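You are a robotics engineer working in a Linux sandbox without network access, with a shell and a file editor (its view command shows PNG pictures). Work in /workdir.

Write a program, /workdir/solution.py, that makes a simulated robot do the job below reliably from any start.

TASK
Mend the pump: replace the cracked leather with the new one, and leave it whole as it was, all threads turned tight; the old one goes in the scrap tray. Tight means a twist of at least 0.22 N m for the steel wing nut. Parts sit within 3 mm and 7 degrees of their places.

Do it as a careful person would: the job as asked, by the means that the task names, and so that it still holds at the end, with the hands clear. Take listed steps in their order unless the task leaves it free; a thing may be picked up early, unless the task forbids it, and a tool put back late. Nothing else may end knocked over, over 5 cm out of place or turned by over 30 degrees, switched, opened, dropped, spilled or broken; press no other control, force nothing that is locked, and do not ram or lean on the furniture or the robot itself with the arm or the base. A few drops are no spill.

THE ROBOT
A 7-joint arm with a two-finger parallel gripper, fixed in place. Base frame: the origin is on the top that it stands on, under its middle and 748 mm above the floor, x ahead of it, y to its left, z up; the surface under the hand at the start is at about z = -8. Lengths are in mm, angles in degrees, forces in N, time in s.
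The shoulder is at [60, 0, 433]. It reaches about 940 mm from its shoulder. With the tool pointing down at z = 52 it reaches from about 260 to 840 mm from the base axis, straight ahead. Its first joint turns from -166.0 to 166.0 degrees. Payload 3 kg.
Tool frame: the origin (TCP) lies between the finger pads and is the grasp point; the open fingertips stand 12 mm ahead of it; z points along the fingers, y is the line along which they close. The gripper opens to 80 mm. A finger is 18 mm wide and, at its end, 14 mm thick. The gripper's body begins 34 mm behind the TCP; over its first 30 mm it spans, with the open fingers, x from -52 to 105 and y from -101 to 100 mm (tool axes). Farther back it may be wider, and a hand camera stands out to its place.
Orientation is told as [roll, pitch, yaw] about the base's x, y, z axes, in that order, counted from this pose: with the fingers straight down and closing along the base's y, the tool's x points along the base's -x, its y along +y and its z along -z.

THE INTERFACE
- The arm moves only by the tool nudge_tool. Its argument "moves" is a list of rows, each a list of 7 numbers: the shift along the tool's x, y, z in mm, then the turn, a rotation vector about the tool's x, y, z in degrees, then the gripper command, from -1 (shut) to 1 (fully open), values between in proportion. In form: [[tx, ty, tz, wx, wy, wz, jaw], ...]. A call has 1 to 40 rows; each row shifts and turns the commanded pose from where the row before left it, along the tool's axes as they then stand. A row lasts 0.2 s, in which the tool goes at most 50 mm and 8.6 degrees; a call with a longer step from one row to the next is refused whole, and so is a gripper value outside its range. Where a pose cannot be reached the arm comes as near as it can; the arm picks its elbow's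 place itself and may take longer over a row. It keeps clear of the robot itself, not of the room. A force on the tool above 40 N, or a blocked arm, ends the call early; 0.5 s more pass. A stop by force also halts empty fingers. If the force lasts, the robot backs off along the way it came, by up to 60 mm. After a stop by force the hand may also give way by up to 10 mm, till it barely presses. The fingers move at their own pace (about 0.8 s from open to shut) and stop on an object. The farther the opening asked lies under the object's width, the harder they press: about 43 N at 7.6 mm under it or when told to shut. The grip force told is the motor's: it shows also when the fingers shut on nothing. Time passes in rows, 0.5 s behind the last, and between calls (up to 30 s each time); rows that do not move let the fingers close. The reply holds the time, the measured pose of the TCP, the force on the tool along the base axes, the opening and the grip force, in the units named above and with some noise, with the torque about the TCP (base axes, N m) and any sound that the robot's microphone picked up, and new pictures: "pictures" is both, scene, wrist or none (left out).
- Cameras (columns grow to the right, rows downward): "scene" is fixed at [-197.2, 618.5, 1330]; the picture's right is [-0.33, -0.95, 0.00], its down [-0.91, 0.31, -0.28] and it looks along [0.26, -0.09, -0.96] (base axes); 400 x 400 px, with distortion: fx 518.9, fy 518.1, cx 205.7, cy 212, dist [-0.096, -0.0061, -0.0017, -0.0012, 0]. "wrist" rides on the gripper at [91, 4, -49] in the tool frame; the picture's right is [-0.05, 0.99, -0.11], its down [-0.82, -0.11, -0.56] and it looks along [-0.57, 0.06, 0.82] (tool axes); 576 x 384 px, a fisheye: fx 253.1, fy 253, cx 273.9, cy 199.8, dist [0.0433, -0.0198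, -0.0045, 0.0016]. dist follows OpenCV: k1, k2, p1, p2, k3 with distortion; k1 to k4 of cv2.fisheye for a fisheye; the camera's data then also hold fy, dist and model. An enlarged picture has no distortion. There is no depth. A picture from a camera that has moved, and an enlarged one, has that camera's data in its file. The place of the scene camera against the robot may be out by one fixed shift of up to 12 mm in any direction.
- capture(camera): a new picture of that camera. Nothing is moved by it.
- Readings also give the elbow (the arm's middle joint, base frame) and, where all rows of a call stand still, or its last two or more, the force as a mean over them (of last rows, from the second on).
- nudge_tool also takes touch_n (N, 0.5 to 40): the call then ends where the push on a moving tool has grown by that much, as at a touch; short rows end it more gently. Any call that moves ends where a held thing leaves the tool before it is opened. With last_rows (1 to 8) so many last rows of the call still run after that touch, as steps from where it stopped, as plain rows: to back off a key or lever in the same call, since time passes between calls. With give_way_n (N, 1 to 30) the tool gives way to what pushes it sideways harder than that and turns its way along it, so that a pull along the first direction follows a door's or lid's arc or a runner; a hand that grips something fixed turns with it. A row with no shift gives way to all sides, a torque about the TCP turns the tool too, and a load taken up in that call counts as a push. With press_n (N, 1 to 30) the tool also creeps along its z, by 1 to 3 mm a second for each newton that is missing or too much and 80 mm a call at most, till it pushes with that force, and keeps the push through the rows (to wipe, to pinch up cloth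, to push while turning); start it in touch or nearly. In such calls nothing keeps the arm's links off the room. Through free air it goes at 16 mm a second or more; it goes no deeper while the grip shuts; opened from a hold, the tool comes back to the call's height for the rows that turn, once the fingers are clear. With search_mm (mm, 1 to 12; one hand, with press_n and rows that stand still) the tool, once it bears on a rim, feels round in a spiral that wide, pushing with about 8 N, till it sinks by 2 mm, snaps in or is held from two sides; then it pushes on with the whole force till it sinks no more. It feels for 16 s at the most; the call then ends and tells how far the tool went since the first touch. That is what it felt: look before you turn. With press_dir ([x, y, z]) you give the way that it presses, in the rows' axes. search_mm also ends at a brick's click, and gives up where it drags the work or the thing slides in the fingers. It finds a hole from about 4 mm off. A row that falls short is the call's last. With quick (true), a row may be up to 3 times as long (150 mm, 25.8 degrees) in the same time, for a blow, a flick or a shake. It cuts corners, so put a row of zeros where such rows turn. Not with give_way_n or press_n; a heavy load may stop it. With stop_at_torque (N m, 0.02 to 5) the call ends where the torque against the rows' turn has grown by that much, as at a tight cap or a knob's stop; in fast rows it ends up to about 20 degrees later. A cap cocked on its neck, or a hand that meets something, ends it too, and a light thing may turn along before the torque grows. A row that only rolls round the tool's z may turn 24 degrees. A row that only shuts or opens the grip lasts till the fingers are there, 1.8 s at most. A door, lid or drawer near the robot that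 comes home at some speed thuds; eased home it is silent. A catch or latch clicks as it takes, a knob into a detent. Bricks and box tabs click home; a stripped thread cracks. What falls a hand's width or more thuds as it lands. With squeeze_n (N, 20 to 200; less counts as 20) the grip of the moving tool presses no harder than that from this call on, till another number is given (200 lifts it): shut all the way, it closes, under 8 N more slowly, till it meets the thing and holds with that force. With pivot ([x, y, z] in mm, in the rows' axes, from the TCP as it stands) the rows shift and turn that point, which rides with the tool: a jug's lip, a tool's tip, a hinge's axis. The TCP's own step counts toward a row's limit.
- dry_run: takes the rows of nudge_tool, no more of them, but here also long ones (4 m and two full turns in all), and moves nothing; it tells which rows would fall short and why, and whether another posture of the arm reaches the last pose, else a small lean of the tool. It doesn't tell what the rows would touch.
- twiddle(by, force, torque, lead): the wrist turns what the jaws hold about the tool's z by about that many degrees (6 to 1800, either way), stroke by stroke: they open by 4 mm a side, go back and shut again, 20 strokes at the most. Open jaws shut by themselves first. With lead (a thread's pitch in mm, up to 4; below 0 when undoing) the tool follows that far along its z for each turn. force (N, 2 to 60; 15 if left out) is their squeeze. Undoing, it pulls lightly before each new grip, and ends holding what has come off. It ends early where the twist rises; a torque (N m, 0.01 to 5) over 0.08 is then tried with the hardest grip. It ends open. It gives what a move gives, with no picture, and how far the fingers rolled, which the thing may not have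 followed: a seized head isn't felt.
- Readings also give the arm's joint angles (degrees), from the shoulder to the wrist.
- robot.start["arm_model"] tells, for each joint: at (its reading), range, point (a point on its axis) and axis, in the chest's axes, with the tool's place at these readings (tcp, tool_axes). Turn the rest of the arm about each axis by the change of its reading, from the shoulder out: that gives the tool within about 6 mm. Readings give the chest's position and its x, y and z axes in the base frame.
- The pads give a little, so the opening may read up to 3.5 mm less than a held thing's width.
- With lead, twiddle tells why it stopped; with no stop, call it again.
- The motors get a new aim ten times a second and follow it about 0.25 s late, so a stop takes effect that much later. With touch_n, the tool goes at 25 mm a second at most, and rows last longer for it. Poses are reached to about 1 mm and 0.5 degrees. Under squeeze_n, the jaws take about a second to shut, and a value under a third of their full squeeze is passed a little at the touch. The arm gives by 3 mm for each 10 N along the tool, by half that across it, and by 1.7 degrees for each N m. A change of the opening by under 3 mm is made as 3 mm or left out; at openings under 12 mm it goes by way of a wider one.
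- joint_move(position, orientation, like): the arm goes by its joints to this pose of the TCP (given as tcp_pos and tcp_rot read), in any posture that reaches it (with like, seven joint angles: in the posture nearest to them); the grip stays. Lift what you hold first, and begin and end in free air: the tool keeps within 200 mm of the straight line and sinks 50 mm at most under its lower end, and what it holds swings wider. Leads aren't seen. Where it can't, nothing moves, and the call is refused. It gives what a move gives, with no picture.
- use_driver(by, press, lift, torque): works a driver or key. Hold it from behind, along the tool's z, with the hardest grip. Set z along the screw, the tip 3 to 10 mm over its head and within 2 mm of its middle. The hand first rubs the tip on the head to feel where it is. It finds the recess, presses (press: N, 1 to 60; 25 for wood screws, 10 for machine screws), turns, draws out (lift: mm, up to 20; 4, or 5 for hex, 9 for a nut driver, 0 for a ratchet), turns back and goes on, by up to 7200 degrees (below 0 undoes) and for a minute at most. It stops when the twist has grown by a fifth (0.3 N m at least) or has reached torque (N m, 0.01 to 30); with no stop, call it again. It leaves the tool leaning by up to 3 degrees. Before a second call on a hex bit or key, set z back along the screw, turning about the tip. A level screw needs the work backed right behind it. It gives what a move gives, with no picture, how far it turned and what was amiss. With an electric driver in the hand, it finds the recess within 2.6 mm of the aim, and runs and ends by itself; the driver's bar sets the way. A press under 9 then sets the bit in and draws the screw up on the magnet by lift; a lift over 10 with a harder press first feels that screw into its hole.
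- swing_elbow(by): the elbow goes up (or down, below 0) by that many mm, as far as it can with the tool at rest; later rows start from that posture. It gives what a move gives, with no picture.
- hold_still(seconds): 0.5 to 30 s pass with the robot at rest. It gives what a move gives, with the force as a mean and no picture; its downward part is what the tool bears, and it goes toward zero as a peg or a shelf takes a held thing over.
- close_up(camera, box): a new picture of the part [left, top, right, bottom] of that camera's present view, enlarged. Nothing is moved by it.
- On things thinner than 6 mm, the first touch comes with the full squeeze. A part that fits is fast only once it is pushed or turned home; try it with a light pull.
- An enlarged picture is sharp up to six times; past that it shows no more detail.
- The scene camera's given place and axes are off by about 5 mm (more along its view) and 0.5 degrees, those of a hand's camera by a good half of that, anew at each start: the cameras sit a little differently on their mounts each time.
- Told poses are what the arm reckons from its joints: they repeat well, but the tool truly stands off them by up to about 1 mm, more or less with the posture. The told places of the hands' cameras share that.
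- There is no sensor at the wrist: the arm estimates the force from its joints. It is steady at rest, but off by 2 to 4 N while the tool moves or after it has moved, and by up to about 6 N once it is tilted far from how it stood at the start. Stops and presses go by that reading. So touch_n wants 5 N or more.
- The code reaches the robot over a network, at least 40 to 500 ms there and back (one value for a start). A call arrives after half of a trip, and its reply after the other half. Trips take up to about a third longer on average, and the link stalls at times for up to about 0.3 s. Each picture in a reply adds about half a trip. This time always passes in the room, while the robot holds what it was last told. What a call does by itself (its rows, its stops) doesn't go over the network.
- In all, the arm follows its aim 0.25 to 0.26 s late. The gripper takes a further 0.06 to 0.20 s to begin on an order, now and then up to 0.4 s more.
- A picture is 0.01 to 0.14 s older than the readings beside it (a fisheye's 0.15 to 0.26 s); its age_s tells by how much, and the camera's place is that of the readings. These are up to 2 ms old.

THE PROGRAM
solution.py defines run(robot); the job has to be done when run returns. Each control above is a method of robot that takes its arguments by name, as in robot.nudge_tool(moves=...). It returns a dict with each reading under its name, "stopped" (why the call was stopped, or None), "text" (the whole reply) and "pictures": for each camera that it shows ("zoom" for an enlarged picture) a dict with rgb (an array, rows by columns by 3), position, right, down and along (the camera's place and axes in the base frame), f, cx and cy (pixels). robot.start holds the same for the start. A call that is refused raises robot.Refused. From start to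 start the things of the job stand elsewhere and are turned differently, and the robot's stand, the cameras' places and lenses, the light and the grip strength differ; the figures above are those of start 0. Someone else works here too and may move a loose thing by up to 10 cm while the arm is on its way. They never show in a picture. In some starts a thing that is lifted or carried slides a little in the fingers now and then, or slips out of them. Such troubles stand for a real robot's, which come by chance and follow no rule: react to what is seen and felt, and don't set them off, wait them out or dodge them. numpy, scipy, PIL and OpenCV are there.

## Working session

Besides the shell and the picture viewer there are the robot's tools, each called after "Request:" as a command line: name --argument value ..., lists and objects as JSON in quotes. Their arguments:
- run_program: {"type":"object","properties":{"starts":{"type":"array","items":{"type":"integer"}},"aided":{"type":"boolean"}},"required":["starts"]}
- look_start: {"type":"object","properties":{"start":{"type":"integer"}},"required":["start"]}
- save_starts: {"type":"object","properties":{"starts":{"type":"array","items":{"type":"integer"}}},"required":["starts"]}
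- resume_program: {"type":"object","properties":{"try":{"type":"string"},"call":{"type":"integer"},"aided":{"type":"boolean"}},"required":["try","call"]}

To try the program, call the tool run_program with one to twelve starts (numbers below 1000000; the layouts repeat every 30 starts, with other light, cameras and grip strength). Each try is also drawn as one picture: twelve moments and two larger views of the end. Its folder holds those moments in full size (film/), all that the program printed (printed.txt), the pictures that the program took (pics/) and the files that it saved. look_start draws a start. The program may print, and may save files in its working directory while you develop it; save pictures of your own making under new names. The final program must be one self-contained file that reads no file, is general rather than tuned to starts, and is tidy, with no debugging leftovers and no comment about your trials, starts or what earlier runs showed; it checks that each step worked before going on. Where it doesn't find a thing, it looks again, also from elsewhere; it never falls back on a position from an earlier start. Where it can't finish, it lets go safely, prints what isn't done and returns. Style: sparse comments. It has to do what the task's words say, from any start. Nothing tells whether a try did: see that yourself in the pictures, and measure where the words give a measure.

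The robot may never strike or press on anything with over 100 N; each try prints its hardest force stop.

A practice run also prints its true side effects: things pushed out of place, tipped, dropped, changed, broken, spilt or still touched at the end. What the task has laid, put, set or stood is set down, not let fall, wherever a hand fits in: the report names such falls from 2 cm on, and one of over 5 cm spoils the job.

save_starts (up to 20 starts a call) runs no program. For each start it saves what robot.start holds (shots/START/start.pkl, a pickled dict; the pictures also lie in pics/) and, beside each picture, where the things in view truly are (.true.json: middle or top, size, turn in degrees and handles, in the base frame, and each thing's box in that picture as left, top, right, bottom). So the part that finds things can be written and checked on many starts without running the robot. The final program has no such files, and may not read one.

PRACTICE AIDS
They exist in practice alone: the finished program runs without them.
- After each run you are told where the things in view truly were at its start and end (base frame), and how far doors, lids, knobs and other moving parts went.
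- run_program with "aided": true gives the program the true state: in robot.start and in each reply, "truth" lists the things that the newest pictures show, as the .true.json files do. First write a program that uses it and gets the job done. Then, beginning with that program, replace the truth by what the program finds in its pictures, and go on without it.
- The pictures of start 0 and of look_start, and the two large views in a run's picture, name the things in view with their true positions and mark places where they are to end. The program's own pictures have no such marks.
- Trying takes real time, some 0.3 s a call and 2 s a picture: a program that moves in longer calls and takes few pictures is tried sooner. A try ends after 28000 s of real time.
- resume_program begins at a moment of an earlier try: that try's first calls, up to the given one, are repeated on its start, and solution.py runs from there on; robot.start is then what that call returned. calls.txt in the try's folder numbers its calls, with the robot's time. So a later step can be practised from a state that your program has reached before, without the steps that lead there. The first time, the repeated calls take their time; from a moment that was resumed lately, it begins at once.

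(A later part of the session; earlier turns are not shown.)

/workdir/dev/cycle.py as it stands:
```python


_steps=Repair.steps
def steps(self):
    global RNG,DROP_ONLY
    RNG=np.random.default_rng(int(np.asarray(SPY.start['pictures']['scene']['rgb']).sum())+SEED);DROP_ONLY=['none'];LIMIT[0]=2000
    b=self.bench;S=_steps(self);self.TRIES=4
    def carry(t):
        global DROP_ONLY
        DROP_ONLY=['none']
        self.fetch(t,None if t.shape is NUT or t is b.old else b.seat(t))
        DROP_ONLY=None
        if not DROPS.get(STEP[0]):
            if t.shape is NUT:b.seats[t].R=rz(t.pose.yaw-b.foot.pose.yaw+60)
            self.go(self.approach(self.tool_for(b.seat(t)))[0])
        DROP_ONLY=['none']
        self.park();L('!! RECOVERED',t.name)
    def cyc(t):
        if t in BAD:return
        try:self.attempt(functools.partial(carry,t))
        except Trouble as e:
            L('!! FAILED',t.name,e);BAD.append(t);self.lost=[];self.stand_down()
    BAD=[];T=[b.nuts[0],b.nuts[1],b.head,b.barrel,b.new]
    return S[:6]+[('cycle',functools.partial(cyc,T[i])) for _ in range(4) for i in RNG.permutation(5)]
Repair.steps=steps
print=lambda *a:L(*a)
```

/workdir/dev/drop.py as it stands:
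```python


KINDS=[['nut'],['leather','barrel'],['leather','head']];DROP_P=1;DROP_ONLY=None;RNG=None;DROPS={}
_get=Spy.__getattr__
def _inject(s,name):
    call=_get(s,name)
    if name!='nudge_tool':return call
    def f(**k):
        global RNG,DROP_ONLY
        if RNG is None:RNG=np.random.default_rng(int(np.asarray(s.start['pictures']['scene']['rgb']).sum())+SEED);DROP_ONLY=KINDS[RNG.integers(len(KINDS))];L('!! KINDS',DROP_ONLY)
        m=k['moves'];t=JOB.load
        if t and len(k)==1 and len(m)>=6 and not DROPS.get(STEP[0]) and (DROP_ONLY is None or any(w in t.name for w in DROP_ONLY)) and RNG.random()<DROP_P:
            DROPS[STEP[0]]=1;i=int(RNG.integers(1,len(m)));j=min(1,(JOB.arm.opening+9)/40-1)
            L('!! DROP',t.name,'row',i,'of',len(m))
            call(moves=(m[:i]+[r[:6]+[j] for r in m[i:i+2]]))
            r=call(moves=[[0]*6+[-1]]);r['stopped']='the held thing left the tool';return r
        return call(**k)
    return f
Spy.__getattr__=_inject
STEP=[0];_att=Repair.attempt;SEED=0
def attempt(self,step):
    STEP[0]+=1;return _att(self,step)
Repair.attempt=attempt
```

```bash
cd /workdir && cat src/90_job.py
```

```text
# ---------------------------------------------------------------- the job

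class Repair(Handler):
    PITCH, BACKLASH, TRIES = 1.28, 36.0, 8
    TIGHT = 0.42  # N m: the 0.22 asked for, and a margin for the arm's torque reading

    def __init__(self, robot):
        super().__init__(robot)
        self.lookouts = itertools.cycle((None, 70, 0, -70))
        self.threads = {}
        self.lost = []

    def sight_pump(self):
        """The pump's rough pose; when asked again, the wrist camera helps, from another place each time."""
        arm, bearing = self.arm, next(self.lookouts)
        views = [self.eyes.scene()]
        arm.set_jaws(40)
        arm.move(Pose(at_height(arm.aim.p, max(arm.aim.p[2], 340)), arm.aim.R))
        if bearing is not None:
            self.go(Pose(at_height(arm.shoulder + rz(bearing) @ [380, 0, 0], 420), hand_axes(bearing)))
            views = [self.eyes.scene(), self.picture()]
        points, places = table_grid(SLAB_TOP), []
        for view in views:
            tones, seen = view.plan(points, [(STAND, ORIGIN)])
            places += [p for p in blobs(points, tones[..., 2] - tones[..., 0], seen, 150) if 300 < norm(p) < 720][:6]
        poses = [Pose(at_height(p, -5), rz(yaw), s) for p in places for yaw in range(0, 180, 6) for s in (0.96, 1.04)]
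        return search(views, PUMP, poses, grid_of(68, 4), 3.5)[0][1]

    def find_pump(self):
        """Measures the pump from all sides, and the wrist camera's mount with it; gives the wide pictures taken."""
        arm, eyes, bench = self.arm, self.eyes, self.bench
        pose = self.sight_pump()
        middle, wide, close = pose([0, 0, 90]), [], []
        for side in (-90, 0, 90, 180):
            self.go(eyes.vantage(middle, arm.bearing(middle) + side, 300))
            wide.append(self.picture())
            close.append(eyes.wrist(pose(PUMP.probes), 25))
        fingers = eyes.find_mount()
        for view in close:
            view.camera = view.told @ eyes.mount
        spread = [5, 5, 5, 0.05, 0.05, 2, 0.03]
        poses = [Pose(pose.p, rz(pose.yaw + yaw), s) for yaw in range(-4, 5, 2) for s in np.linspace(0.93, 1.07, 6)]
        pump = locate(close, PUMP, poses, grid_of(27, 2.5, 6, 3), 2, spread, tries=3)
        if pump.support < self.KNOWN * bench.foot.sharp:
            raise Trouble("the pump is not to be found")
        for side in (-90, 90):
            self.go(Pose(pump.pose([0, 0, KNOB_TOP]) + 32 * UP, hand_axes(arm.bearing(middle) + 45 - side)))
            close.append(eyes.wrist(pump.pose(PUMP.probes)))
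        mount = Guess(None, eyes.mount, wide + close + fingers.views, [2, 2, 2, 0.3, 0.3, 0.3, 0])
        fit([pump, fingers], [2, 2, 1.5, 1, 1], mount=mount)
        sides = [pump.pose, pump.pose.moved(spin=180 * UP)]
        pump = Guess(PUMP, search(close, PIPES, sides, grid_of(0, 1), 0.8, [(PUMP, pump.pose)])[0][1], close, spread)
        fit([pump, fingers], [1, 0.7, 0.5, 0.4], mount=mount)
        eyes.mount = mount.pose
        bench.foot.set(pump.pose)
        for thing in (bench.old, bench.barrel, bench.head, *bench.nuts):
            thing.set(bench.seat(thing), bench.foot)
        return wide

    def find_things(self, views):
        """Places the leaflet, the new leather and the tray; gives those that the pictures leave in doubt."""
        bench, pump = self.bench, self.bench.foot.pose
        bench.table, others = TableMap(views, pump.p), [(PUMP, pump)]
        poses = [Pose(pump.p + pump.R @ [x, y, 0], rz(pump.yaw + yaw))
                 for x in (-180, -60, 60, 180) for y in (200, 310) for yaw in range(-44, 45, 4)]
        leaflet = locate(views, LEAFLET, poses, grid_of(84, 7), 6, [10, 10, 0, 0, 0, 4, 0], others)
        places = [p for p in bench.table.things(125) if 150 < norm(p - pump.p) < 520][:len(views) + 1]
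        poses = [Pose(p + 9 * UP, pump.R, pump.s) for p in places]
        leather = locate(views, LEATHER, poses, grid_of(50, 2), 2, [3, 3, 1, 0, 0, 0, 0], others)
        places += [pump.p + pump.R @ [-220, y, 0] for y in (-100, 0, 100)]
        poses = [Pose(p, rz(yaw)) for p in places if norm(p - leather.pose.p) > 110 for yaw in range(0, 180, 8)]
        pose = search(views[::2], TRAY, poses, grid_of(60, 4), 3.5, others)[0][1]
        poses = [pose.moved(spin=UP * (side + yaw)) for side in (0, 90) for yaw in (-3, 0, 3)]
        bench.tray.shape = max((tray_shape(x, y) for x in (62, 65.5, 69) for y in (52.5, 55.5, 58.5)),
                               key=lambda shape: search(views, shape, poses, grid_of(9, 1.5), 1.8, others)[0][0])
        tray = locate(views, bench.tray.shape, poses, grid_of(9, 1.5), 1.8, [3, 3, 0, 0, 0, 3, 0.02], others)
        found = {bench.leaflet: leaflet, bench.new: leather, bench.tray: tray}
        for thing, guess in found.items():
            thing.set(guess.pose)
        return [thing for thing in (bench.new, bench.tray) if found[thing].support < 0.28]

    def survey(self):
        views = self.find_pump()
        for side in (1, -1, 0):
            missing = self.find_things(views)
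            if not missing:
                return
            beside = self.bench.foot.pose([side * 240, -40, 0])
            views += [self.picture() for turned in (0, 120) if side and self.visit(beside, 360, turned)]
        raise Trouble(f"the {missing[0].name} is not to be found")

    def stroke(self, nut, most, spin, torque):
        """Turns a nut as far as the wrist goes, the open fingers against its wings.

        Gives how far it turned, whether it ran free, and the twist that it bore at the end."""
        arm, pose, way = self.arm, nut.pose, np.sign(most)
        last = arm.bearing(pose.p) - arm.mid_twist + way * 120
        room = 90 + (way * (last - pose.yaw) - 90) % 180
        low = max(self.bench.foot.pose([0, 0, KNOB_TOP])[2] - 31, pose([0, 0, 11.6])[2] + 13.5)
        start = Pose(at_height(pose.p, low), hand_axes(last - way * room))
        over = Pose(pose([0, 0, 22]) + 15 * UP, start.R)
        if norm(arm.aim.p - over.p) > 5:
            self.go(Pose(over.p, hand_axes(hand_yaw(arm.aim))))
        arm.roll(arm.wrist_twist(arm.aim) - arm.wrist_twist(over))
        if not arm.ease_to(start):
            arm.move(over)
            raise Trouble(f"the fingers do not get between the wings of the {nut.name}")
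        idle = arm.torque
        free = (arm.roll(way * min(room, abs(most) + self.BACKLASH), spin, stop_at_torque=torque)
                or arm.roll(way * 20, 2, stop_at_torque=torque))
        borne = arm.torque
        turned = way * max(0, abs(arm.wrist_twist(start) - arm.wrist_twist(arm.pose)) - self.BACKLASH)
        nut.offset = nut.offset.moved(UP * self.PITCH * turned / 360, UP * turned)
        eased = hand_axes(hand_yaw(arm.pose) - way * 16)
        if not arm.move(Pose(start.p, eased), Pose(over.p, eased)):
            arm.move(Pose(over.p, eased))
        return turned, free, way * ((idle + arm.torque) / 2 - borne)

    def turn_nut(self, nut, angle, spin=22.0, torque=0.45):
        """Turns a nut counter-clockwise by that angle, stroke by stroke; False if it stops short."""
        way, free = np.sign(angle), True
        while free and way * angle > 6:
            turned, free, _ = self.stroke(nut, angle, spin, torque)
            angle -= turned
        return free

    def see_in_pump(self, thing, **options):
        foot_views, views = self.look_twice(self.bench.foot, thing)
        self.confirm(self.bench.foot, foot_views, turns=range(-6, 7, 2))
        self.confirm(thing, views, reach=4, rise=4, **options)
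        return views

    def see_nut(self, nut):
        """Looks at a nut on its stud; gives by how many degrees it is undone."""
        self.arm.set_jaws(30)
        self.go(Pose(self.bench.seat(nut).p + 70 * UP, hand_axes(hand_yaw(self.arm.aim))))
        self.arm.set_jaws(20 * nut.pose.s, squeeze_n=20)
        self.see_in_pump(nut, turns=range(-90, 90, 8))
        self.bench.seats[nut].p[:2] = nut.offset.p[:2]
        return 360 * (nut.offset.p[2] - NUT_SEAT) / self.PITCH

    def undo(self, nut):
        """Spins a nut part of the way, then goes on slowly and tries after each turn whether it lifts off."""
        self.rise()
        for _ in range(8):
            undone = self.see_nut(nut)
            if undone < 900:
                if self.turn_nut(nut, 30, 5, 1.4):
                    self.turn_nut(nut, 1130 - undone + wrap(undone - nut.offset.yaw + 30, 180))
                continue
            if not self.turn_nut(nut, 360 + wrap(20 - nut.offset.yaw, 180), 7):
                self.turn_nut(nut, -min(50, (nut.offset.yaw - 20) % 180), 5)
            height, self.threads[nut] = nut.pose.p[2], nut.pose.p[2] - self.bench.seat(nut).p[2]
            self.rise()
            self.take(nut)
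            if self.lift(4, 6) and self.lift(8, 8):
                return
            self.let_go(height, self.bench.foot)
        raise Trouble(f"the {nut.name} does not come off")

    def run_down(self, nut):
        """Turns a nut nearly down to the head: tightened before the other is there, it would tip the head."""
        for _ in range(8):
            left = self.see_nut(nut)
            if left < 150:
                return
            if left > 600:
                self.turn_nut(nut, -min(900, left - 300))
            else:
                self.turn_nut(nut, -left, 7)
        raise Trouble(f"the {nut.name} does not run down its thread")

    def tighten(self, nut):
        self.rise()
        self.see_nut(nut)
        for _ in range(9):
            _, free, twist = self.stroke(nut, -360, 5, 0.5)
            if not free and self.see_nut(nut) < 300 and twist > self.TIGHT:
                return
        raise Trouble(f"the {nut.name} does not get tight")

    def fetch(self, thing, target=None):
        """Takes a thing up, straight in the hand; where that can't be, it is first stood where there is room."""
        for _ in range(4):
            self.rise()
            if not thing.carrier:
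                self.visit(thing.middle, 250)
                view = self.look(thing, 15)
                self.confirm(thing, [view], reach=12)
            known = thing is not self.bench.new or self.see_cut(self.look(thing) if thing.carrier else view)
            grasp = known and self.plan_grasp(thing, target)
            height, carrier, stood = thing.pose.p[2], thing.carrier, thing.pose.tilt < 8
            self.take(thing, grasp)
            if not self.lift(self.bench.depth(thing) + 6 if carrier else 8, 15):
                self.let_go(height, carrier)
                raise Trouble(f"the {thing.name} is stuck")
            if grasp and stood and self.arm.aim.tilt > 175:
                return
            self.park()
        raise Trouble(f"the hand finds no grip on the {thing.name}")

    def see_cut(self, *views):
        """Finds which way round the new leather lies; False if the pictures don't show it."""
        leather = self.bench.new
        pose = turn_by_cut(views, leather.pose) if leather.pose.tilt < 40 else None
        leather.set(pose or leather.pose, leather.carrier)
        return pose is not None

    def take_off(self, thing):
        if thing.carrier and thing.shape is NUT:
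            self.undo(thing)
        else:
            self.fetch(thing)
        self.park()

    def scrap(self, thing):
        tray = self.bench.tray
        if norm(thing.pose.p - tray.pose.p) < 50 and not self.plan_grasp(thing):
            return
        self.fetch(thing)
        self.go(self.lifted_clear(Pose(tray.pose.p + 110 * UP, self.arm.aim.R)))
        self.confirm(tray, [self.picture()], reach=105, turns=range(-40, 41, 5))
        self.set_down(thing.resting(tray.pose([0, 0, 4]), upright(thing.pose.R)))

    def fit_part(self, thing):
        bench = self.bench
        self.fetch(thing, bench.seat(thing))
        self.insert()
        views = self.see_in_pump(thing)
        if thing is bench.new:
            self.see_cut(*views)
        off = bench.seat(thing).inverse() @ thing.pose
        if norm(off.p) > 2.5 or (abs(off.yaw) > 5 and thing is not bench.barrel):
            raise Trouble(f"the {thing.name} does not sit right")

    def fit_nut(self, nut):
        """Puts a nut on its stud, with the camera on the outer side, where the knob hides nothing."""
        self.fetch(nut)
        seat, foot = self.bench.seat(nut), self.bench.foot.pose
        twist = self.arm.wrist_twist(Pose(seat.p, hand_axes(heading(foot.p - seat.p))))
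        yaw = heading(foot.p - seat.p) + twist - np.clip(twist, -145, 145)
        self.bench.seats[nut].R = rz(yaw - hand_yaw(self.arm.pose) + nut.pose.yaw - foot.yaw)
        self.insert(self.threads[nut])

    def steps(self):
        bench = self.bench
        first, second = bench.nuts
        work = [*[("take off", self.take_off, thing) for thing in (first, second, bench.head, bench.barrel)],
                ("scrap", self.scrap, bench.old),
                *[("fit", self.fit_part, thing) for thing in (bench.new, bench.barrel, bench.head)],
                ("put on", self.fit_nut, first), ("run down", self.run_down, first),
                ("put on", self.fit_nut, second), ("run down", self.run_down, second),
                ("tighten", self.tighten, second), ("tighten", self.tighten, first), ("check", self.tighten, second)]
        return [("find the pump, the new leather and the tray", self.survey),
                *[(f"{verb} the {thing.name}", functools.partial(action, thing)) for verb, action, thing in work],
                ("take the hand away", self.rise)]

    def recover(self):
        """Empties the hand and finds what is lost, so that a step can begin again."""
        self.feel_load()
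        self.rise()
        if self.load:
            self.park()
        while self.lost:
            self.seek(self.lost[0])
            self.lost.pop(0)

    def attempt(self, step):
        for count in range(self.TRIES):
            try:
                if count:
                    self.recover()
                return step()
            except (Trouble, self.arm.robot.Refused) as trouble:
                if isinstance(trouble, Lost) and trouble.thing not in self.lost:
                    self.lost.append(trouble.thing)
                if count == self.TRIES - 1:
                    raise

    def stand_down(self):
        """Puts down what the hand holds, where it is if there is no better place, and takes the hand away."""
            if self.load:
                self.park()
            if self.load:
                self.lower(self.load.resting(at_height(self.load.middle, self.bench.level), self.load.pose.R))
                self.let_go(self.load.pose.p[2])
            self.rise()


def run(robot):
    repair = Repair(robot)
    steps = repair.steps()
    for done, (_, step) in enumerate(steps):
        try:
            repair.attempt(step)
        except Exception as trouble:
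            repair.stand_down()
            print(f"Stopped: {trouble}. Not done: {'; '.join(name for name, _ in steps[done:])}.")
            return
    print("The pump is mended: new leather in, both wing nuts tight, the cracked leather in the scrap tray.")
```

```bash
cd /workdir && sed -i '$ d' dev/cycle.py && tail -2 dev/cycle.py && ./build.sh dev/spy.py dev/drop.py dev/cycle.py && cat src/60_arm.py src/70_eyes.py src/75_bench.py
```

```text
    return S[:6]+[('cycle',functools.partial(cyc,T[i])) for _ in range(4) for i in RNG.permutation(5)]
Repair.steps=steps
 1687  9415 85607 solution.py
# ---------------------------------------------------------------- the arm

class Trouble(Exception):
    """A step did not work."""


def hand_axes(yaw, lean=0.0):
    """Fingers down, the camera looking toward yaw; a lean takes the camera's side down."""
    return rz(yaw) @ turn([0, -lean, 0]) @ np.diag([-1.0, 1.0, -1.0])


def hand_yaw(pose):
    return heading(pose.R[:, 1]) - 90


def between(a, b, share):
    return Pose(a.p + share * (b.p - a.p), a.R @ turn(share * turn_of(a.R.T @ b.R)))


class Arm:
    def __init__(self, robot):
        self.robot = robot
        self.reading = robot.start
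        self.model = {key: np.array(value, float) for key, value in robot.start["arm_model"].items()}
        self.chest = np.array(robot.start["chest position"], float)
        self.shoulder = self.chest + self.model["point"][0]
        self.mid_twist = self.model["range"][6].mean()
        self.aim = self.pose
        self.jaw = 1.0

    @property
    def pose(self):
        turned = Rotation.from_euler("xyz", self.reading["tcp_rot"], degrees=True).as_matrix()
        return Pose(self.reading["tcp_pos"], turned @ hand_axes(0))

    @property
    def opening(self):
        return self.reading["opening"]

    @property
    def torque(self):
        return self.reading["wrist_torque"][2]

    def bearing(self, point):
        return heading(point - self.shoulder)

    def radius(self, point):
        return norm((point - self.shoulder)[:2])

    def wrist_twist(self, pose):
        """How far the last joint is from the middle of its range, with the elbow up."""
        return wrap(self.bearing(pose.p) - hand_yaw(pose) - self.mid_twist)

    def forward(self, angles):
        """The joints' places and the tool's pose at these angles."""
        link, joints = Pose(self.chest), []
        for point, axis, change in zip(self.model["point"], self.model["axis"], angles - self.model["at"]):
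            joints.append(link(point))
            R = turn(axis * change)
            link = link @ Pose(point - R @ point, R)
        return joints, link @ Pose(self.model["tcp"], self.model["tool_axes"].T)

    def elbow_swing(self, joints):
        return (joints[3] - self.shoulder) @ unit(np.cross(UP, joints[5] - self.shoulder))

    def straighten(self, goal):
        """With the tool in free air, goes by the joints to the goal, the elbow in the arm's upright plane."""
        now = np.array(self.reading["joint angles"])
        if abs(self.elbow_swing(self.forward(now)[0])) < 30 and abs(now[4]) < 30 and norm(self.pose.p - goal.p) < 6:
            return

        def misfit(angles):
            joints, tool = self.forward(angles)
            return np.r_[tool.p - goal.p, 4 * turn_of(tool.R @ goal.R.T),
                         0.2 * self.elbow_swing(joints), 0.05 * angles[2]]

        low, high = self.model["range"].T
        guess = [self.bearing(goal.p), 10, 0, 130, 0, 40, self.wrist_twist(goal) + self.mid_twist]
        angles = least_squares(misfit, np.clip(guess, low + 5, high - 5), bounds=(low + 4, high - 4), max_nfev=40).x
        orientation = Rotation.from_matrix(goal.R @ hand_axes(0)).as_euler("xyz", degrees=True)
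        with contextlib.suppress(self.robot.Refused):
            self.reading = self.robot.joint_move(position=goal.p.tolist(), orientation=orientation.tolist(),
                                                 like=angles.tolist())
            self.aim = self.pose

    def sweep(self, goal):
        """Poses from here to the goal: round the robot's column, and turning the way that the wrist can."""
        def polar(pose):
            return np.array([self.bearing(pose.p), self.radius(pose.p), pose.p[2], self.wrist_twist(pose)])

        start, end = np.r_[polar(self.aim), 0], np.r_[polar(goal), 1]
        stops = [start, end]
        if abs(end[0] - start[0]) > 8 or abs(end[3] - start[3]) > 25:
            stops[1:1] = [np.r_[stop[0], max(stop[1], 340), stop[2:]] for stop in stops]
        leans = [Pose(pose.p, rz(-hand_yaw(pose)) @ pose.R) for pose in (self.aim, goal)]
        tipping = norm(turn_of(leans[0].R.T @ leans[1].R))
        poses = [self.aim]
        for a, b in zip(stops, stops[1:]):
            swing, out, rise, twist, share = b - a
            length = norm([np.radians(swing) * max(a[1], b[1]), out, rise])
            count = int(np.ceil(max(length / 35, np.hypot(swing - twist, share * tipping) / 8.3)))
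            for bearing, radius, z, twist, share in np.linspace(a, b, count + 1)[1:]:
                R = rz(bearing - twist - self.mid_twist) @ between(*leans, share).R
                poses.append(Pose(at_height(self.shoulder + rz(bearing) @ [radius, 0, 0], z), R))
        return poses

    def rows_through(self, poses, step, spin):
        rows, here = [], self.aim
        for goal in poses:
            start = here
            count = int(np.ceil(max(1, norm(goal.p - start.p) / step, norm(turn_of(start.R.T @ goal.R)) / spin)))
            for i in range(count):
                there = between(start, goal, (i + 1) / count)
                row = np.r_[here.R.T @ (there.p - here.p), turn_of(here.R.T @ there.R), self.jaw]
                rows.append(row.round(5).tolist())
                here = there
        return rows

    def reaches(self, poses):
        try:
            rows = self.rows_through(poses[::-1][::1 + len(poses) // 36][::-1], 1000, 90)
            return "would fall short" not in self.robot.dry_run(moves=rows)["text"]
        except self.robot.Refused:
            return False

    def run_rows(self, rows, **options):
        """Runs rows and keeps track of the commanded pose; False if something stopped them."""
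        start = self.aim
        self.reading = self.robot.nudge_tool(moves=rows, **options)
        for row in rows:
            self.aim = self.aim @ Pose(row[:3], turn(row[3:6]))
        here = self.pose
        if self.reading["stopped"] and "row's line" in self.reading["text"] and norm(self.aim.p - start.p) > 0.1:
            way = unit(self.aim.p - start.p)
            self.aim = Pose(start.p + way * ((here.p - start.p) @ way), self.aim.R)
        elif self.reading["stopped"] or "press_n" in options or "give_way_n" in options:
            self.aim = here
        far = norm(here.p - self.aim.p) > 1.6 or norm(turn_of(here.R @ self.aim.R.T)) > 0.9
        self.aim = between(self.aim, here, 1.0 if far else 0.3)
        return not self.reading["stopped"]

    def move(self, *poses, step=45.0, spin=8.4, **options):
        rows = self.rows_through(poses, step, spin)
        return all(self.run_rows(rows[i:i + 40], **options) for i in range(0, len(rows), 40))

    def ease_to(self, *poses):
        """Moves gently; False if a touch ends that short of the last pose."""
        return self.move(*poses, touch_n=8) or norm(self.pose.p - poses[-1].p) < 2.5

    def roll(self, angle, spin=23.5, **options):
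        """Turns the upright hand counter-clockwise, as seen from above."""
        count = int(abs(angle) / spin) + 1
        rows = [[0, 0, 0, 0, 0, -float(angle) / count, self.jaw]] * count
        return all(self.run_rows(rows[i:i + 40], **options) for i in range(0, count, 40))

    def feel_round(self):
        """Presses down lightly and feels in a spiral for the way in."""
        self.run_rows([[0, 0, 0, 0, 0, 0, self.jaw]] * 5, press_n=5, search_mm=3.5)

    def set_jaws(self, width, **options):
        self.jaw = float(np.clip(width / 40 - 1, -1, 1))
        return self.run_rows([[0, 0, 0, 0, 0, 0, self.jaw]], **options)


# ---------------------------------------------------------------- the cameras

class Eyes:
    def __init__(self, robot, arm):
        self.robot, self.arm = robot, arm
        self.lens = View(robot.start["pictures"]["wrist"])
        self.bracket = arm.pose.inverse() @ self.lens.told
        self.mount = ORIGIN

    def scene(self):
        return View(self.robot.capture(camera="scene")["pictures"]["scene"])

    def box_round(self, points, margin):
        """The part of the wrist camera's view whose enlargement shows the points with that margin."""
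        camera = self.arm.pose @ self.bracket @ self.mount
        points = camera.inverse()(points)
        flat = (points[:, :2] / points[:, 2:].clip(20)).clip(-0.9, 0.9)
        half = np.clip(np.ptp(flat, axis=0).max() / 2 + margin / max(points[:, 2].mean(), 20), 0.17, 0.9)
        middle = ((flat.min(0) + flat.max(0)) / 2).clip(half - 1, 1 - half)
        corners = self.lens.project(box_ring(*(middle[:, None] + [-half, half]), 1.0), ORIGIN)
        return np.sort(corners, 0)[1:3].clip(0, self.lens.size).ravel().astype(int).tolist()

    def wrist(self, points=None, margin=0.0):
        """The wrist camera's whole picture, or an enlarged one of these points."""
        if points is None:
            picture = self.robot.capture(camera="wrist")["pictures"]["wrist"]
        else:
            picture = self.robot.close_up(camera="wrist", box=self.box_round(points, margin))["pictures"]["zoom"]
        view = View(picture, self.mount)
        view.tool = view.told @ self.bracket.inverse()
        view.blockers = [(HAND, view.tool), (finger_shape(self.arm.opening), view.tool)]
        return view

    def vantage(self, point, yaw, distance, slant=28.0, lean=0.0):
        """The tool's pose that has the point that far from the wrist camera, slant degrees off the fingers' way."""
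        R = hand_axes(yaw, lean)
        return Pose(point - R @ (self.bracket.p + turn([0, -slant, 0]) @ UP * distance), R)

    def find_mount(self):
        """Places the wrist camera by the fingers that it sees; gives them for later fits of the mount."""
        view = self.wrist(self.arm.pose([[0, 0, -3]]), self.arm.opening / 2 + 30)
        shape, _ = view.blockers.pop()
        seen = search([view], shape, [view.tool], grid_of(10, 0.8, 9), 0.7)[0][1]
        view.camera = view.camera.moved(view.tool.p - seen.p)
        mount = Guess(None, view.told.inverse() @ view.camera, [view], [2, 2, 2, 0.3, 0.3, 0.3, 0])
        fingers = Guess(shape, view.tool, [view], [0.1, 0.05, 0.1, 0.1, 0.1, 0.1, 0.002], view.tool)
        fit([fingers], [1, 1, 0.7, 0.5, 0.4], mount=mount)
        self.mount = mount.pose
        return fingers


# ---------------------------------------------------------------- what stands where

class Thing:
    """sharp: the share of its edges that pictures show; pinch, width: where the pads take it and how wide it is
    there; period: the turn after which it looks the same, 0 if round; lies: how far it is tipped when fallen over;
    rights: the tip from which it stands up by itself."""

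    def __init__(self, name, shape, sharp, pinch=0.0, width=0.0, period=360, lies=(), rights=0):
        self.name, self.shape, self.sharp = name, shape, sharp
        self.pinch, self.width, self.period, self.lies, self.rights = pinch, width, period, lies, rights
        self.carrier = self.offset = None

    @property
    def pose(self):
        return self.carrier.pose @ self.offset if self.carrier else self.offset

    @property
    def middle(self):
        return self.pose(self.shape.middle)

    def set(self, pose, carrier=None):
        self.carrier, self.offset = carrier, carrier.pose.inverse() @ pose if carrier else pose

    def handle(self, pose):
        """The point to pinch and the width there; a fallen nut is taken across its wings."""
        pinch, width = (14, NUT_SPAN) if self.shape is NUT and pose.tilt > FALLEN else (self.pinch, self.width)
        return pose([0, 0, pinch]), width * pose.s

    def resting(self, place, R):
        """The pose in which it has its middle over that place and touches down at that height."""
        pose = Pose([0, 0, 0], R, self.pose.s)
        return pose.moved(place - at_height(pose(self.shape.middle), pose(self.shape.corners)[:, 2].min()))


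class Bench:
    def __init__(self):
        self.foot = Thing("pump's foot", FOOT, 0.5)
        self.barrel = Thing("barrel", BARREL, 0.67, 66, 50, 0, (65, 90), 15)
        self.head = Thing("pump's head", HEAD, 0.62, 63, 28, 360, (-104, -57, 20, 75), 15)
        self.nuts = [Thing(f"{which} wing nut", NUT, 0.75, 8, 18, 180, (90, 125), 36) for which in ("first", "second")]
        self.old, self.new = (Thing(f"{which} leather", LEATHER, 0.72, 18.3, 18, 0, (22, 50, 134), 60)
                              for which in ("cracked", "new"))
        self.tray = Thing("scrap tray", TRAY, 0.32, period=180)
        self.leaflet = Thing("leaflet", LEAFLET, 0.55)
        self.things = [self.foot, self.barrel, self.head, *self.nuts, self.old, self.new, self.tray, self.leaflet]
        self.seats = {self.old: Pose([0, 0, LEATHER_SEAT]), self.new: Pose([0, 0, LEATHER_SEAT]),
                      self.barrel: Pose([0, 0, BARREL_SEAT]), self.head: Pose([0, 0, HEAD_SEAT]),
                      self.nuts[0]: Pose([STUD_X, 0, NUT_SEAT]), self.nuts[1]: Pose([-STUD_X, 0, NUT_SEAT])}
        self.table = None

    @property
    def level(self):
        return self.foot.pose.p[2] if self.foot.pose else 0.0

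    def seat(self, thing):
        return self.foot.pose @ self.seats[thing]

    def depth(self, thing):
        """How far a part goes into the socket or over the studs."""
        mouth = {HEAD: STUD_TOP - PLATE_BOTTOM, NUT: STUD_TOP}.get(thing.shape, SOCKET_TOP)
        return (mouth - self.seats[thing].p[2]) * self.foot.pose.s

    def is_in_pump(self, thing, pose):
        if thing not in self.seats:
            return False
        shift = pose.p - self.seat(thing).p
        return norm(shift[:2]) < 3 and -4 < shift[2] < self.depth(thing) and pose.tilt < 8

    def around(self, *left_out):
        return [(thing.shape, thing.pose) for thing in self.things if thing.pose and thing not in left_out]

    def clearance(self, shape, pose, others, enough):
        """How far a shape keeps from the table and the others, up to enough."""
        probes = pose(shape.probes)
        least = min(enough, probes[:, 2].min() - self.level)
        for other, place in others:
            if norm(pose(shape.middle) - place(other.middle)) < pose.s * shape.radius + place.s * other.radius + least:
                least = shape.distance(pose, place(other.probes), other.distance(place, probes, least))
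        return least

    def free_spots(self, thing):
        """Places of bare table with room for a thing, those in front of the pump first."""
        room = thing.shape.radius + 10
        spots = self.table.points[::3, ::3][self.table.room[::3, ::3] >= np.clip(room, 45, 60)]
        for shape, pose in self.around(self.leaflet, thing):
            spots = spots[np.linalg.norm((spots - pose(shape.middle))[:, :2], axis=1) > 0.85 * (room + shape.radius) + 8]
        return spots[np.argsort(np.linalg.norm(spots - self.foot.pose([-40, -150, 0]), axis=1))]
```

Request:
run_program --starts '[1,2,3]' --aided true

```text
start 1: the program ran to its end; ended at 2005 s after 1317 calls; force stops 0; side effects: pp leather was dropped, not set down; picture: runs/032_start1/film.png
truly, at the start (base frame, mm): hand pump foot middle [225.0, 459.0, 63.0], turned -126.0 degrees; new leather middle [-11.0, 255.0, 14.0], turned -134.0 degrees; brass pump barrel middle [214.0, 467.0, 73.0], turned -126.0 degrees; blue pump head middle [201.0, 477.0, 133.0], turned -126.0 degrees; steel wing nut middle [246.0, 510.0, 130.0], turned -126.0 degrees; steel wing nut middle [183.0, 423.0, 130.0], turned -126.0 degrees; scrap top [386.0, 601.0, -1.0], turned -121.0 degrees; hand pump leaflet middle [486.0, 312.0, 128.0], turned -158.0 degrees
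truly, at the end (base frame, mm): hand pump foot middle [225.0, 459.0, 63.0], turned -126.0 degrees; new leather middle [156.0, 566.0, 5.0], turned -106.0 degrees; brass pump barrel middle [195.0, 655.0, 32.0], turned -124.0 degrees; blue pump head middle [16.0, 535.0, 31.0], turned -152.0 degrees; steel wing nut middle [120.0, 641.0, 5.0], turned -90.0 degrees; steel wing nut middle [100.0, 588.0, 3.0], turned -13.0 degrees; cracked leather middle [385.0, 600.0, 9.0], turned -126.0 degrees; scrap tray middle [386.0, 601.0, 9.0], turned -121.0 degrees; hand pump leaflet middle [486.0, 312.0, 128.0], turned -158.0 degrees; spares board middle [-11.0, 255.0, -1.0], turned -134.0 degrees
Stopped: dev time limit. Not done: cycle; cycle; cycle; cycle; cycle; cycle; cycle; cycle; cycle.

start 2: the program ran to its end; ended at 2008 s after 1140 calls; force stops 0; side effects: none; picture: runs/032_start2/film.png
truly, at the start (base frame, mm): hand pump foot middle [294.0, 424.0, 70.0], turned -80.0 degrees; new leather middle [222.0, 132.0, 19.0], turned -92.0 degrees; brass pump barrel middle [280.0, 421.0, 80.0], turned -80.0 degrees; blue pump head middle [263.0, 418.0, 142.0], turned -80.0 degrees; steel wing nut middle [271.0, 476.0, 139.0], turned -80.0 degrees; steel wing nut middle [290.0, 366.0, 139.0], turned -80.0 degrees; scrap top [233.0, 621.0, 3.0], turned -84.0 degrees
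truly, at the end (base frame, mm): hand pump foot middle [294.0, 424.0, 70.0], turned -80.0 degrees; new leather middle [186.0, 412.0, 12.0], turned 72.0 degrees; brass pump barrel middle [137.0, 477.0, 23.0], turned 160.0 degrees; blue pump head middle [192.0, 446.0, 63.0], turned -76.0 degrees; steel wing nut middle [135.0, 386.0, 10.0], turned -47.0 degrees; steel wing nut middle [114.0, 508.0, 10.0], turned 86.0 degrees; cracked leather middle [235.0, 620.0, 14.0], turned -80.0 degrees; scrap top [233.0, 621.0, 3.0], turned -84.0 degrees; hand pump leaflet middle [517.0, 384.0, 132.0], turned -90.0 degrees; scrap tray middle [233.0, 621.0, 13.0], turned -84.0 degrees; spares board middle [222.0, 132.0, 4.0], turned -92.0 degrees
Stopped: dev time limit. Not done: cycle; cycle; cycle; cycle; cycle; cycle; cycle; cycle; cycle.

start 3: the program ran to its end; ended at 2004 s after 1157 calls; force stops 0; side effects: the hand isn't clear of pp foot; picture: runs/032_start3/film.png
truly, at the start (base frame, mm): hand pump foot middle [172.0, 490.0, 63.0], turned -141.0 degrees; new leather middle [-74.0, 302.0, 12.0], turned -136.0 degrees; brass pump barrel middle [163.0, 501.0, 73.0], turned -141.0 degrees; blue pump head middle [152.0, 515.0, 136.0], turned -142.0 degrees; steel wing nut middle [207.0, 536.0, 132.0], turned -141.0 degrees; steel wing nut middle [119.0, 466.0, 132.0], turned -141.0 degrees; scrap top [298.0, 621.0, -4.0], turned -141.0 degrees; hand pump leaflet middle [382.0, 319.0, 124.0], turned -121.0 degrees; scrap tray middle [298.0, 621.0, 5.0], turned -141.0 degrees
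truly, at the end (base frame, mm): hand pump foot middle [172.0, 490.0, 63.0], turned -141.0 degrees; new leather middle [-1.0, 685.0, 2.0], turned 176.0 degrees; brass pump barrel middle [180.0, 670.0, 30.0], turned -140.0 degrees; blue pump head middle [-31.0, 549.0, 29.0], turned -120.0 degrees; steel wing nut middle [184.0, 553.0, 25.0], turned -52.0 degrees; steel wing nut middle [104.0, 640.0, 2.0], turned -120.0 degrees; cracked leather middle [299.0, 622.0, 6.0], turned -141.0 degrees; scrap top [298.0, 621.0, -4.0], turned -141.0 degrees; spares board middle [-74.0, 302.0, -3.0], turned -136.0 degrees; scrap tray middle [298.0, 621.0, 5.0], turned -141.0 degrees; hand pump leaflet middle [382.0, 319.0, 124.0], turned -121.0 degrees
Stopped: dev time limit. Not done: cycle; cycle; cycle; cycle; cycle; cycle; cycle; cycle; cycle; cycle; cycle; cycle; cycle; cycle; cycle; cycle; cycle; cycle.
```

```bash
cd /workdir && cat tr.sh ln.sh lg.sh && for s in 1 2 3; do echo "== $s"; grep -n '!!' runs/032_start$s/log.txt | sed 's/  */ /g' | cut -c1-110; done
```

```text
#!/bin/bash
# tr.sh RUN : troubles of all starts
for d in /workdir/runs/$1_start*; do echo "== $(basename $d) $(tail -1 $d/log.txt)"; grep -nE '!!|REFUSED|force on|thud|crack[s ]|sound|blocked|short' $d/log.txt | grep -v 'dry would' | grep -v '> ' | sed -E "s/: +/: /; s/nudge //; s/, /,/g; s/'//g" | cut -c1-${2:-210} | head -${3:-12}; done
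#!/bin/bash
# ln.sh RUN FROM TO [width] [filter]
sed -n "$2,$3p" /workdir/runs/$1/log.txt | grep -E "${5:-.}" | sed -E "s/^ +//; s/nudge //; s/, /,/g; s/'//g; s/(\.[0-9]{2})[0-9]+/\1/g; s/ +/ /g; s/; the commanded pose is now the measured one//; s/the torque grew by the amount asked/TORQUE/; s/ \(1 is at the shoulder\)//; s/np.float64//g" | cut -c1-${4:-190}
#!/bin/bash
# lg.sh RUN FROM_PATTERN [N] [filter]
sed -n "/$2/,\$p" /workdir/runs/$1/log.txt | grep -E "${4:-.}" | head -${3:-60} | sed -E "s/^ +//; s/nudge //; s/, /,/g; s/'//g; s/ cpu [0-9.]+//; s/(\.[0-9]{2})[0-9]+/\1/g; s/ +/ /g; s/; the commanded pose is now the measured one//; s/the torque grew by the amount asked/TORQUE/" | cut -c1-${5:-190}
== 1
692:!! DROP pump's head row 1 of 11
701: !! Lost the pump's head is not where it should be
763:!! RECOVERED pump's head
773: !! Trouble the hand cannot get at the second wing nut
787: !! Trouble the hand cannot get at the second wing nut
800: !! Trouble the hand cannot get at the second wing nut
813: !! Trouble the hand cannot get at the second wing nut
814:!! FAILED second wing nut the hand cannot get at the second wing nut
836:!! DROP first wing nut row 2 of 10
845: !! Lost the first wing nut is not where it should be
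910: !! Trouble the hand cannot get at the first wing nut
923: !! Trouble the hand cannot get at the first wing nut
924:!! FAILED first wing nut the hand cannot get at the first wing nut
990:!! DROP new leather row 9 of 20
999: !! Lost the new leather is not where it should be
1068:!! RECOVERED new leather
1087:!! DROP barrel row 6 of 11
1096: !! Lost the barrel is not where it should be
1195:!! RECOVERED barrel
1214:!! DROP pump's head row 5 of 11
1223: !! Lost the pump's head is not where it should be
1285:!! RECOVERED pump's head
1411: !! Lost the new leather is not where it should be
1460:!! DROP new leather row 8 of 15
1469: !! Lost the new leather is not where it should be
1575:!! RECOVERED new leather
1594:!! DROP barrel row 2 of 22
1603: !! Lost the barrel is not where it should be
1666:!! RECOVERED barrel
1816: !! Trouble the hand finds no grip on the new leather
1880:!! DROP new leather row 6 of 11
1889: !! Lost the new leather is not where it should be
1912: !! SystemError dev time limit
1931: !! SystemError dev time limit
== 2
573: !! Lost the first wing nut is not where it should be
662:!! DROP first wing nut row 11 of 12
671: !! Lost the first wing nut is not where it should be
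761:!! RECOVERED first wing nut
771: !! Trouble the hand cannot get at the second wing nut
785: !! Trouble the hand cannot get at the second wing nut
798: !! Trouble the hand cannot get at the second wing nut
811: !! Trouble the hand cannot get at the second wing nut
812:!! FAILED second wing nut the hand cannot get at the second wing nut
836:!! DROP pump's head row 1 of 12
845: !! Lost the pump's head is not where it should be
907:!! RECOVERED pump's head
926:!! DROP barrel row 5 of 10
935: !! Lost the barrel is not where it should be
970: !! Trouble the hand cannot get at the barrel
983: !! Trouble the hand cannot get at the barrel
984:!! FAILED barrel the hand cannot get at the barrel
1049:!! DROP new leather row 6 of 10
1058: !! Lost the new leather is not where it should be
1099: !! Trouble the hand cannot get at the new leather
1117: !! Trouble the hand cannot get at the new leather
1118:!! FAILED new leather the hand cannot get at the new leather
1128: !! Lost the first wing nut is not where it should be
1328: !! Trouble the hand cannot get at the first wing nut
1341: !! Trouble the hand cannot get at the first wing nut
1354: !! Trouble the hand cannot get at the first wing nut
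1355:!! FAILED first wing nut the hand cannot get at the first wing nut
1379:!! DROP pump's head row 5 of 12
1388: !! Lost the pump's head is not where it should be
1495:!! RECOVERED pump's head
1514:!! DROP pump's head row 6 of 12
1523: !! Lost the pump's head is not where it should be
1612: !! SystemError dev time limit
1631: !! SystemError dev time limit
== 3
706:!! DROP new leather row 12 of 16
715: !! Lost the new leather is not where it should be
783:!! RECOVERED new leather
804:!! DROP pump's head row 9 of 10
813: !! Lost the pump's head is not where it should be
922:!! RECOVERED pump's head
944:!! DROP second wing nut row 35 of 39
953: !! Lost the second wing nut is not where it should be
1282: !! Lost the second wing nut is not where it should be
1535: !! SystemError dev time limit
1554: !! SystemError dev time limit
```

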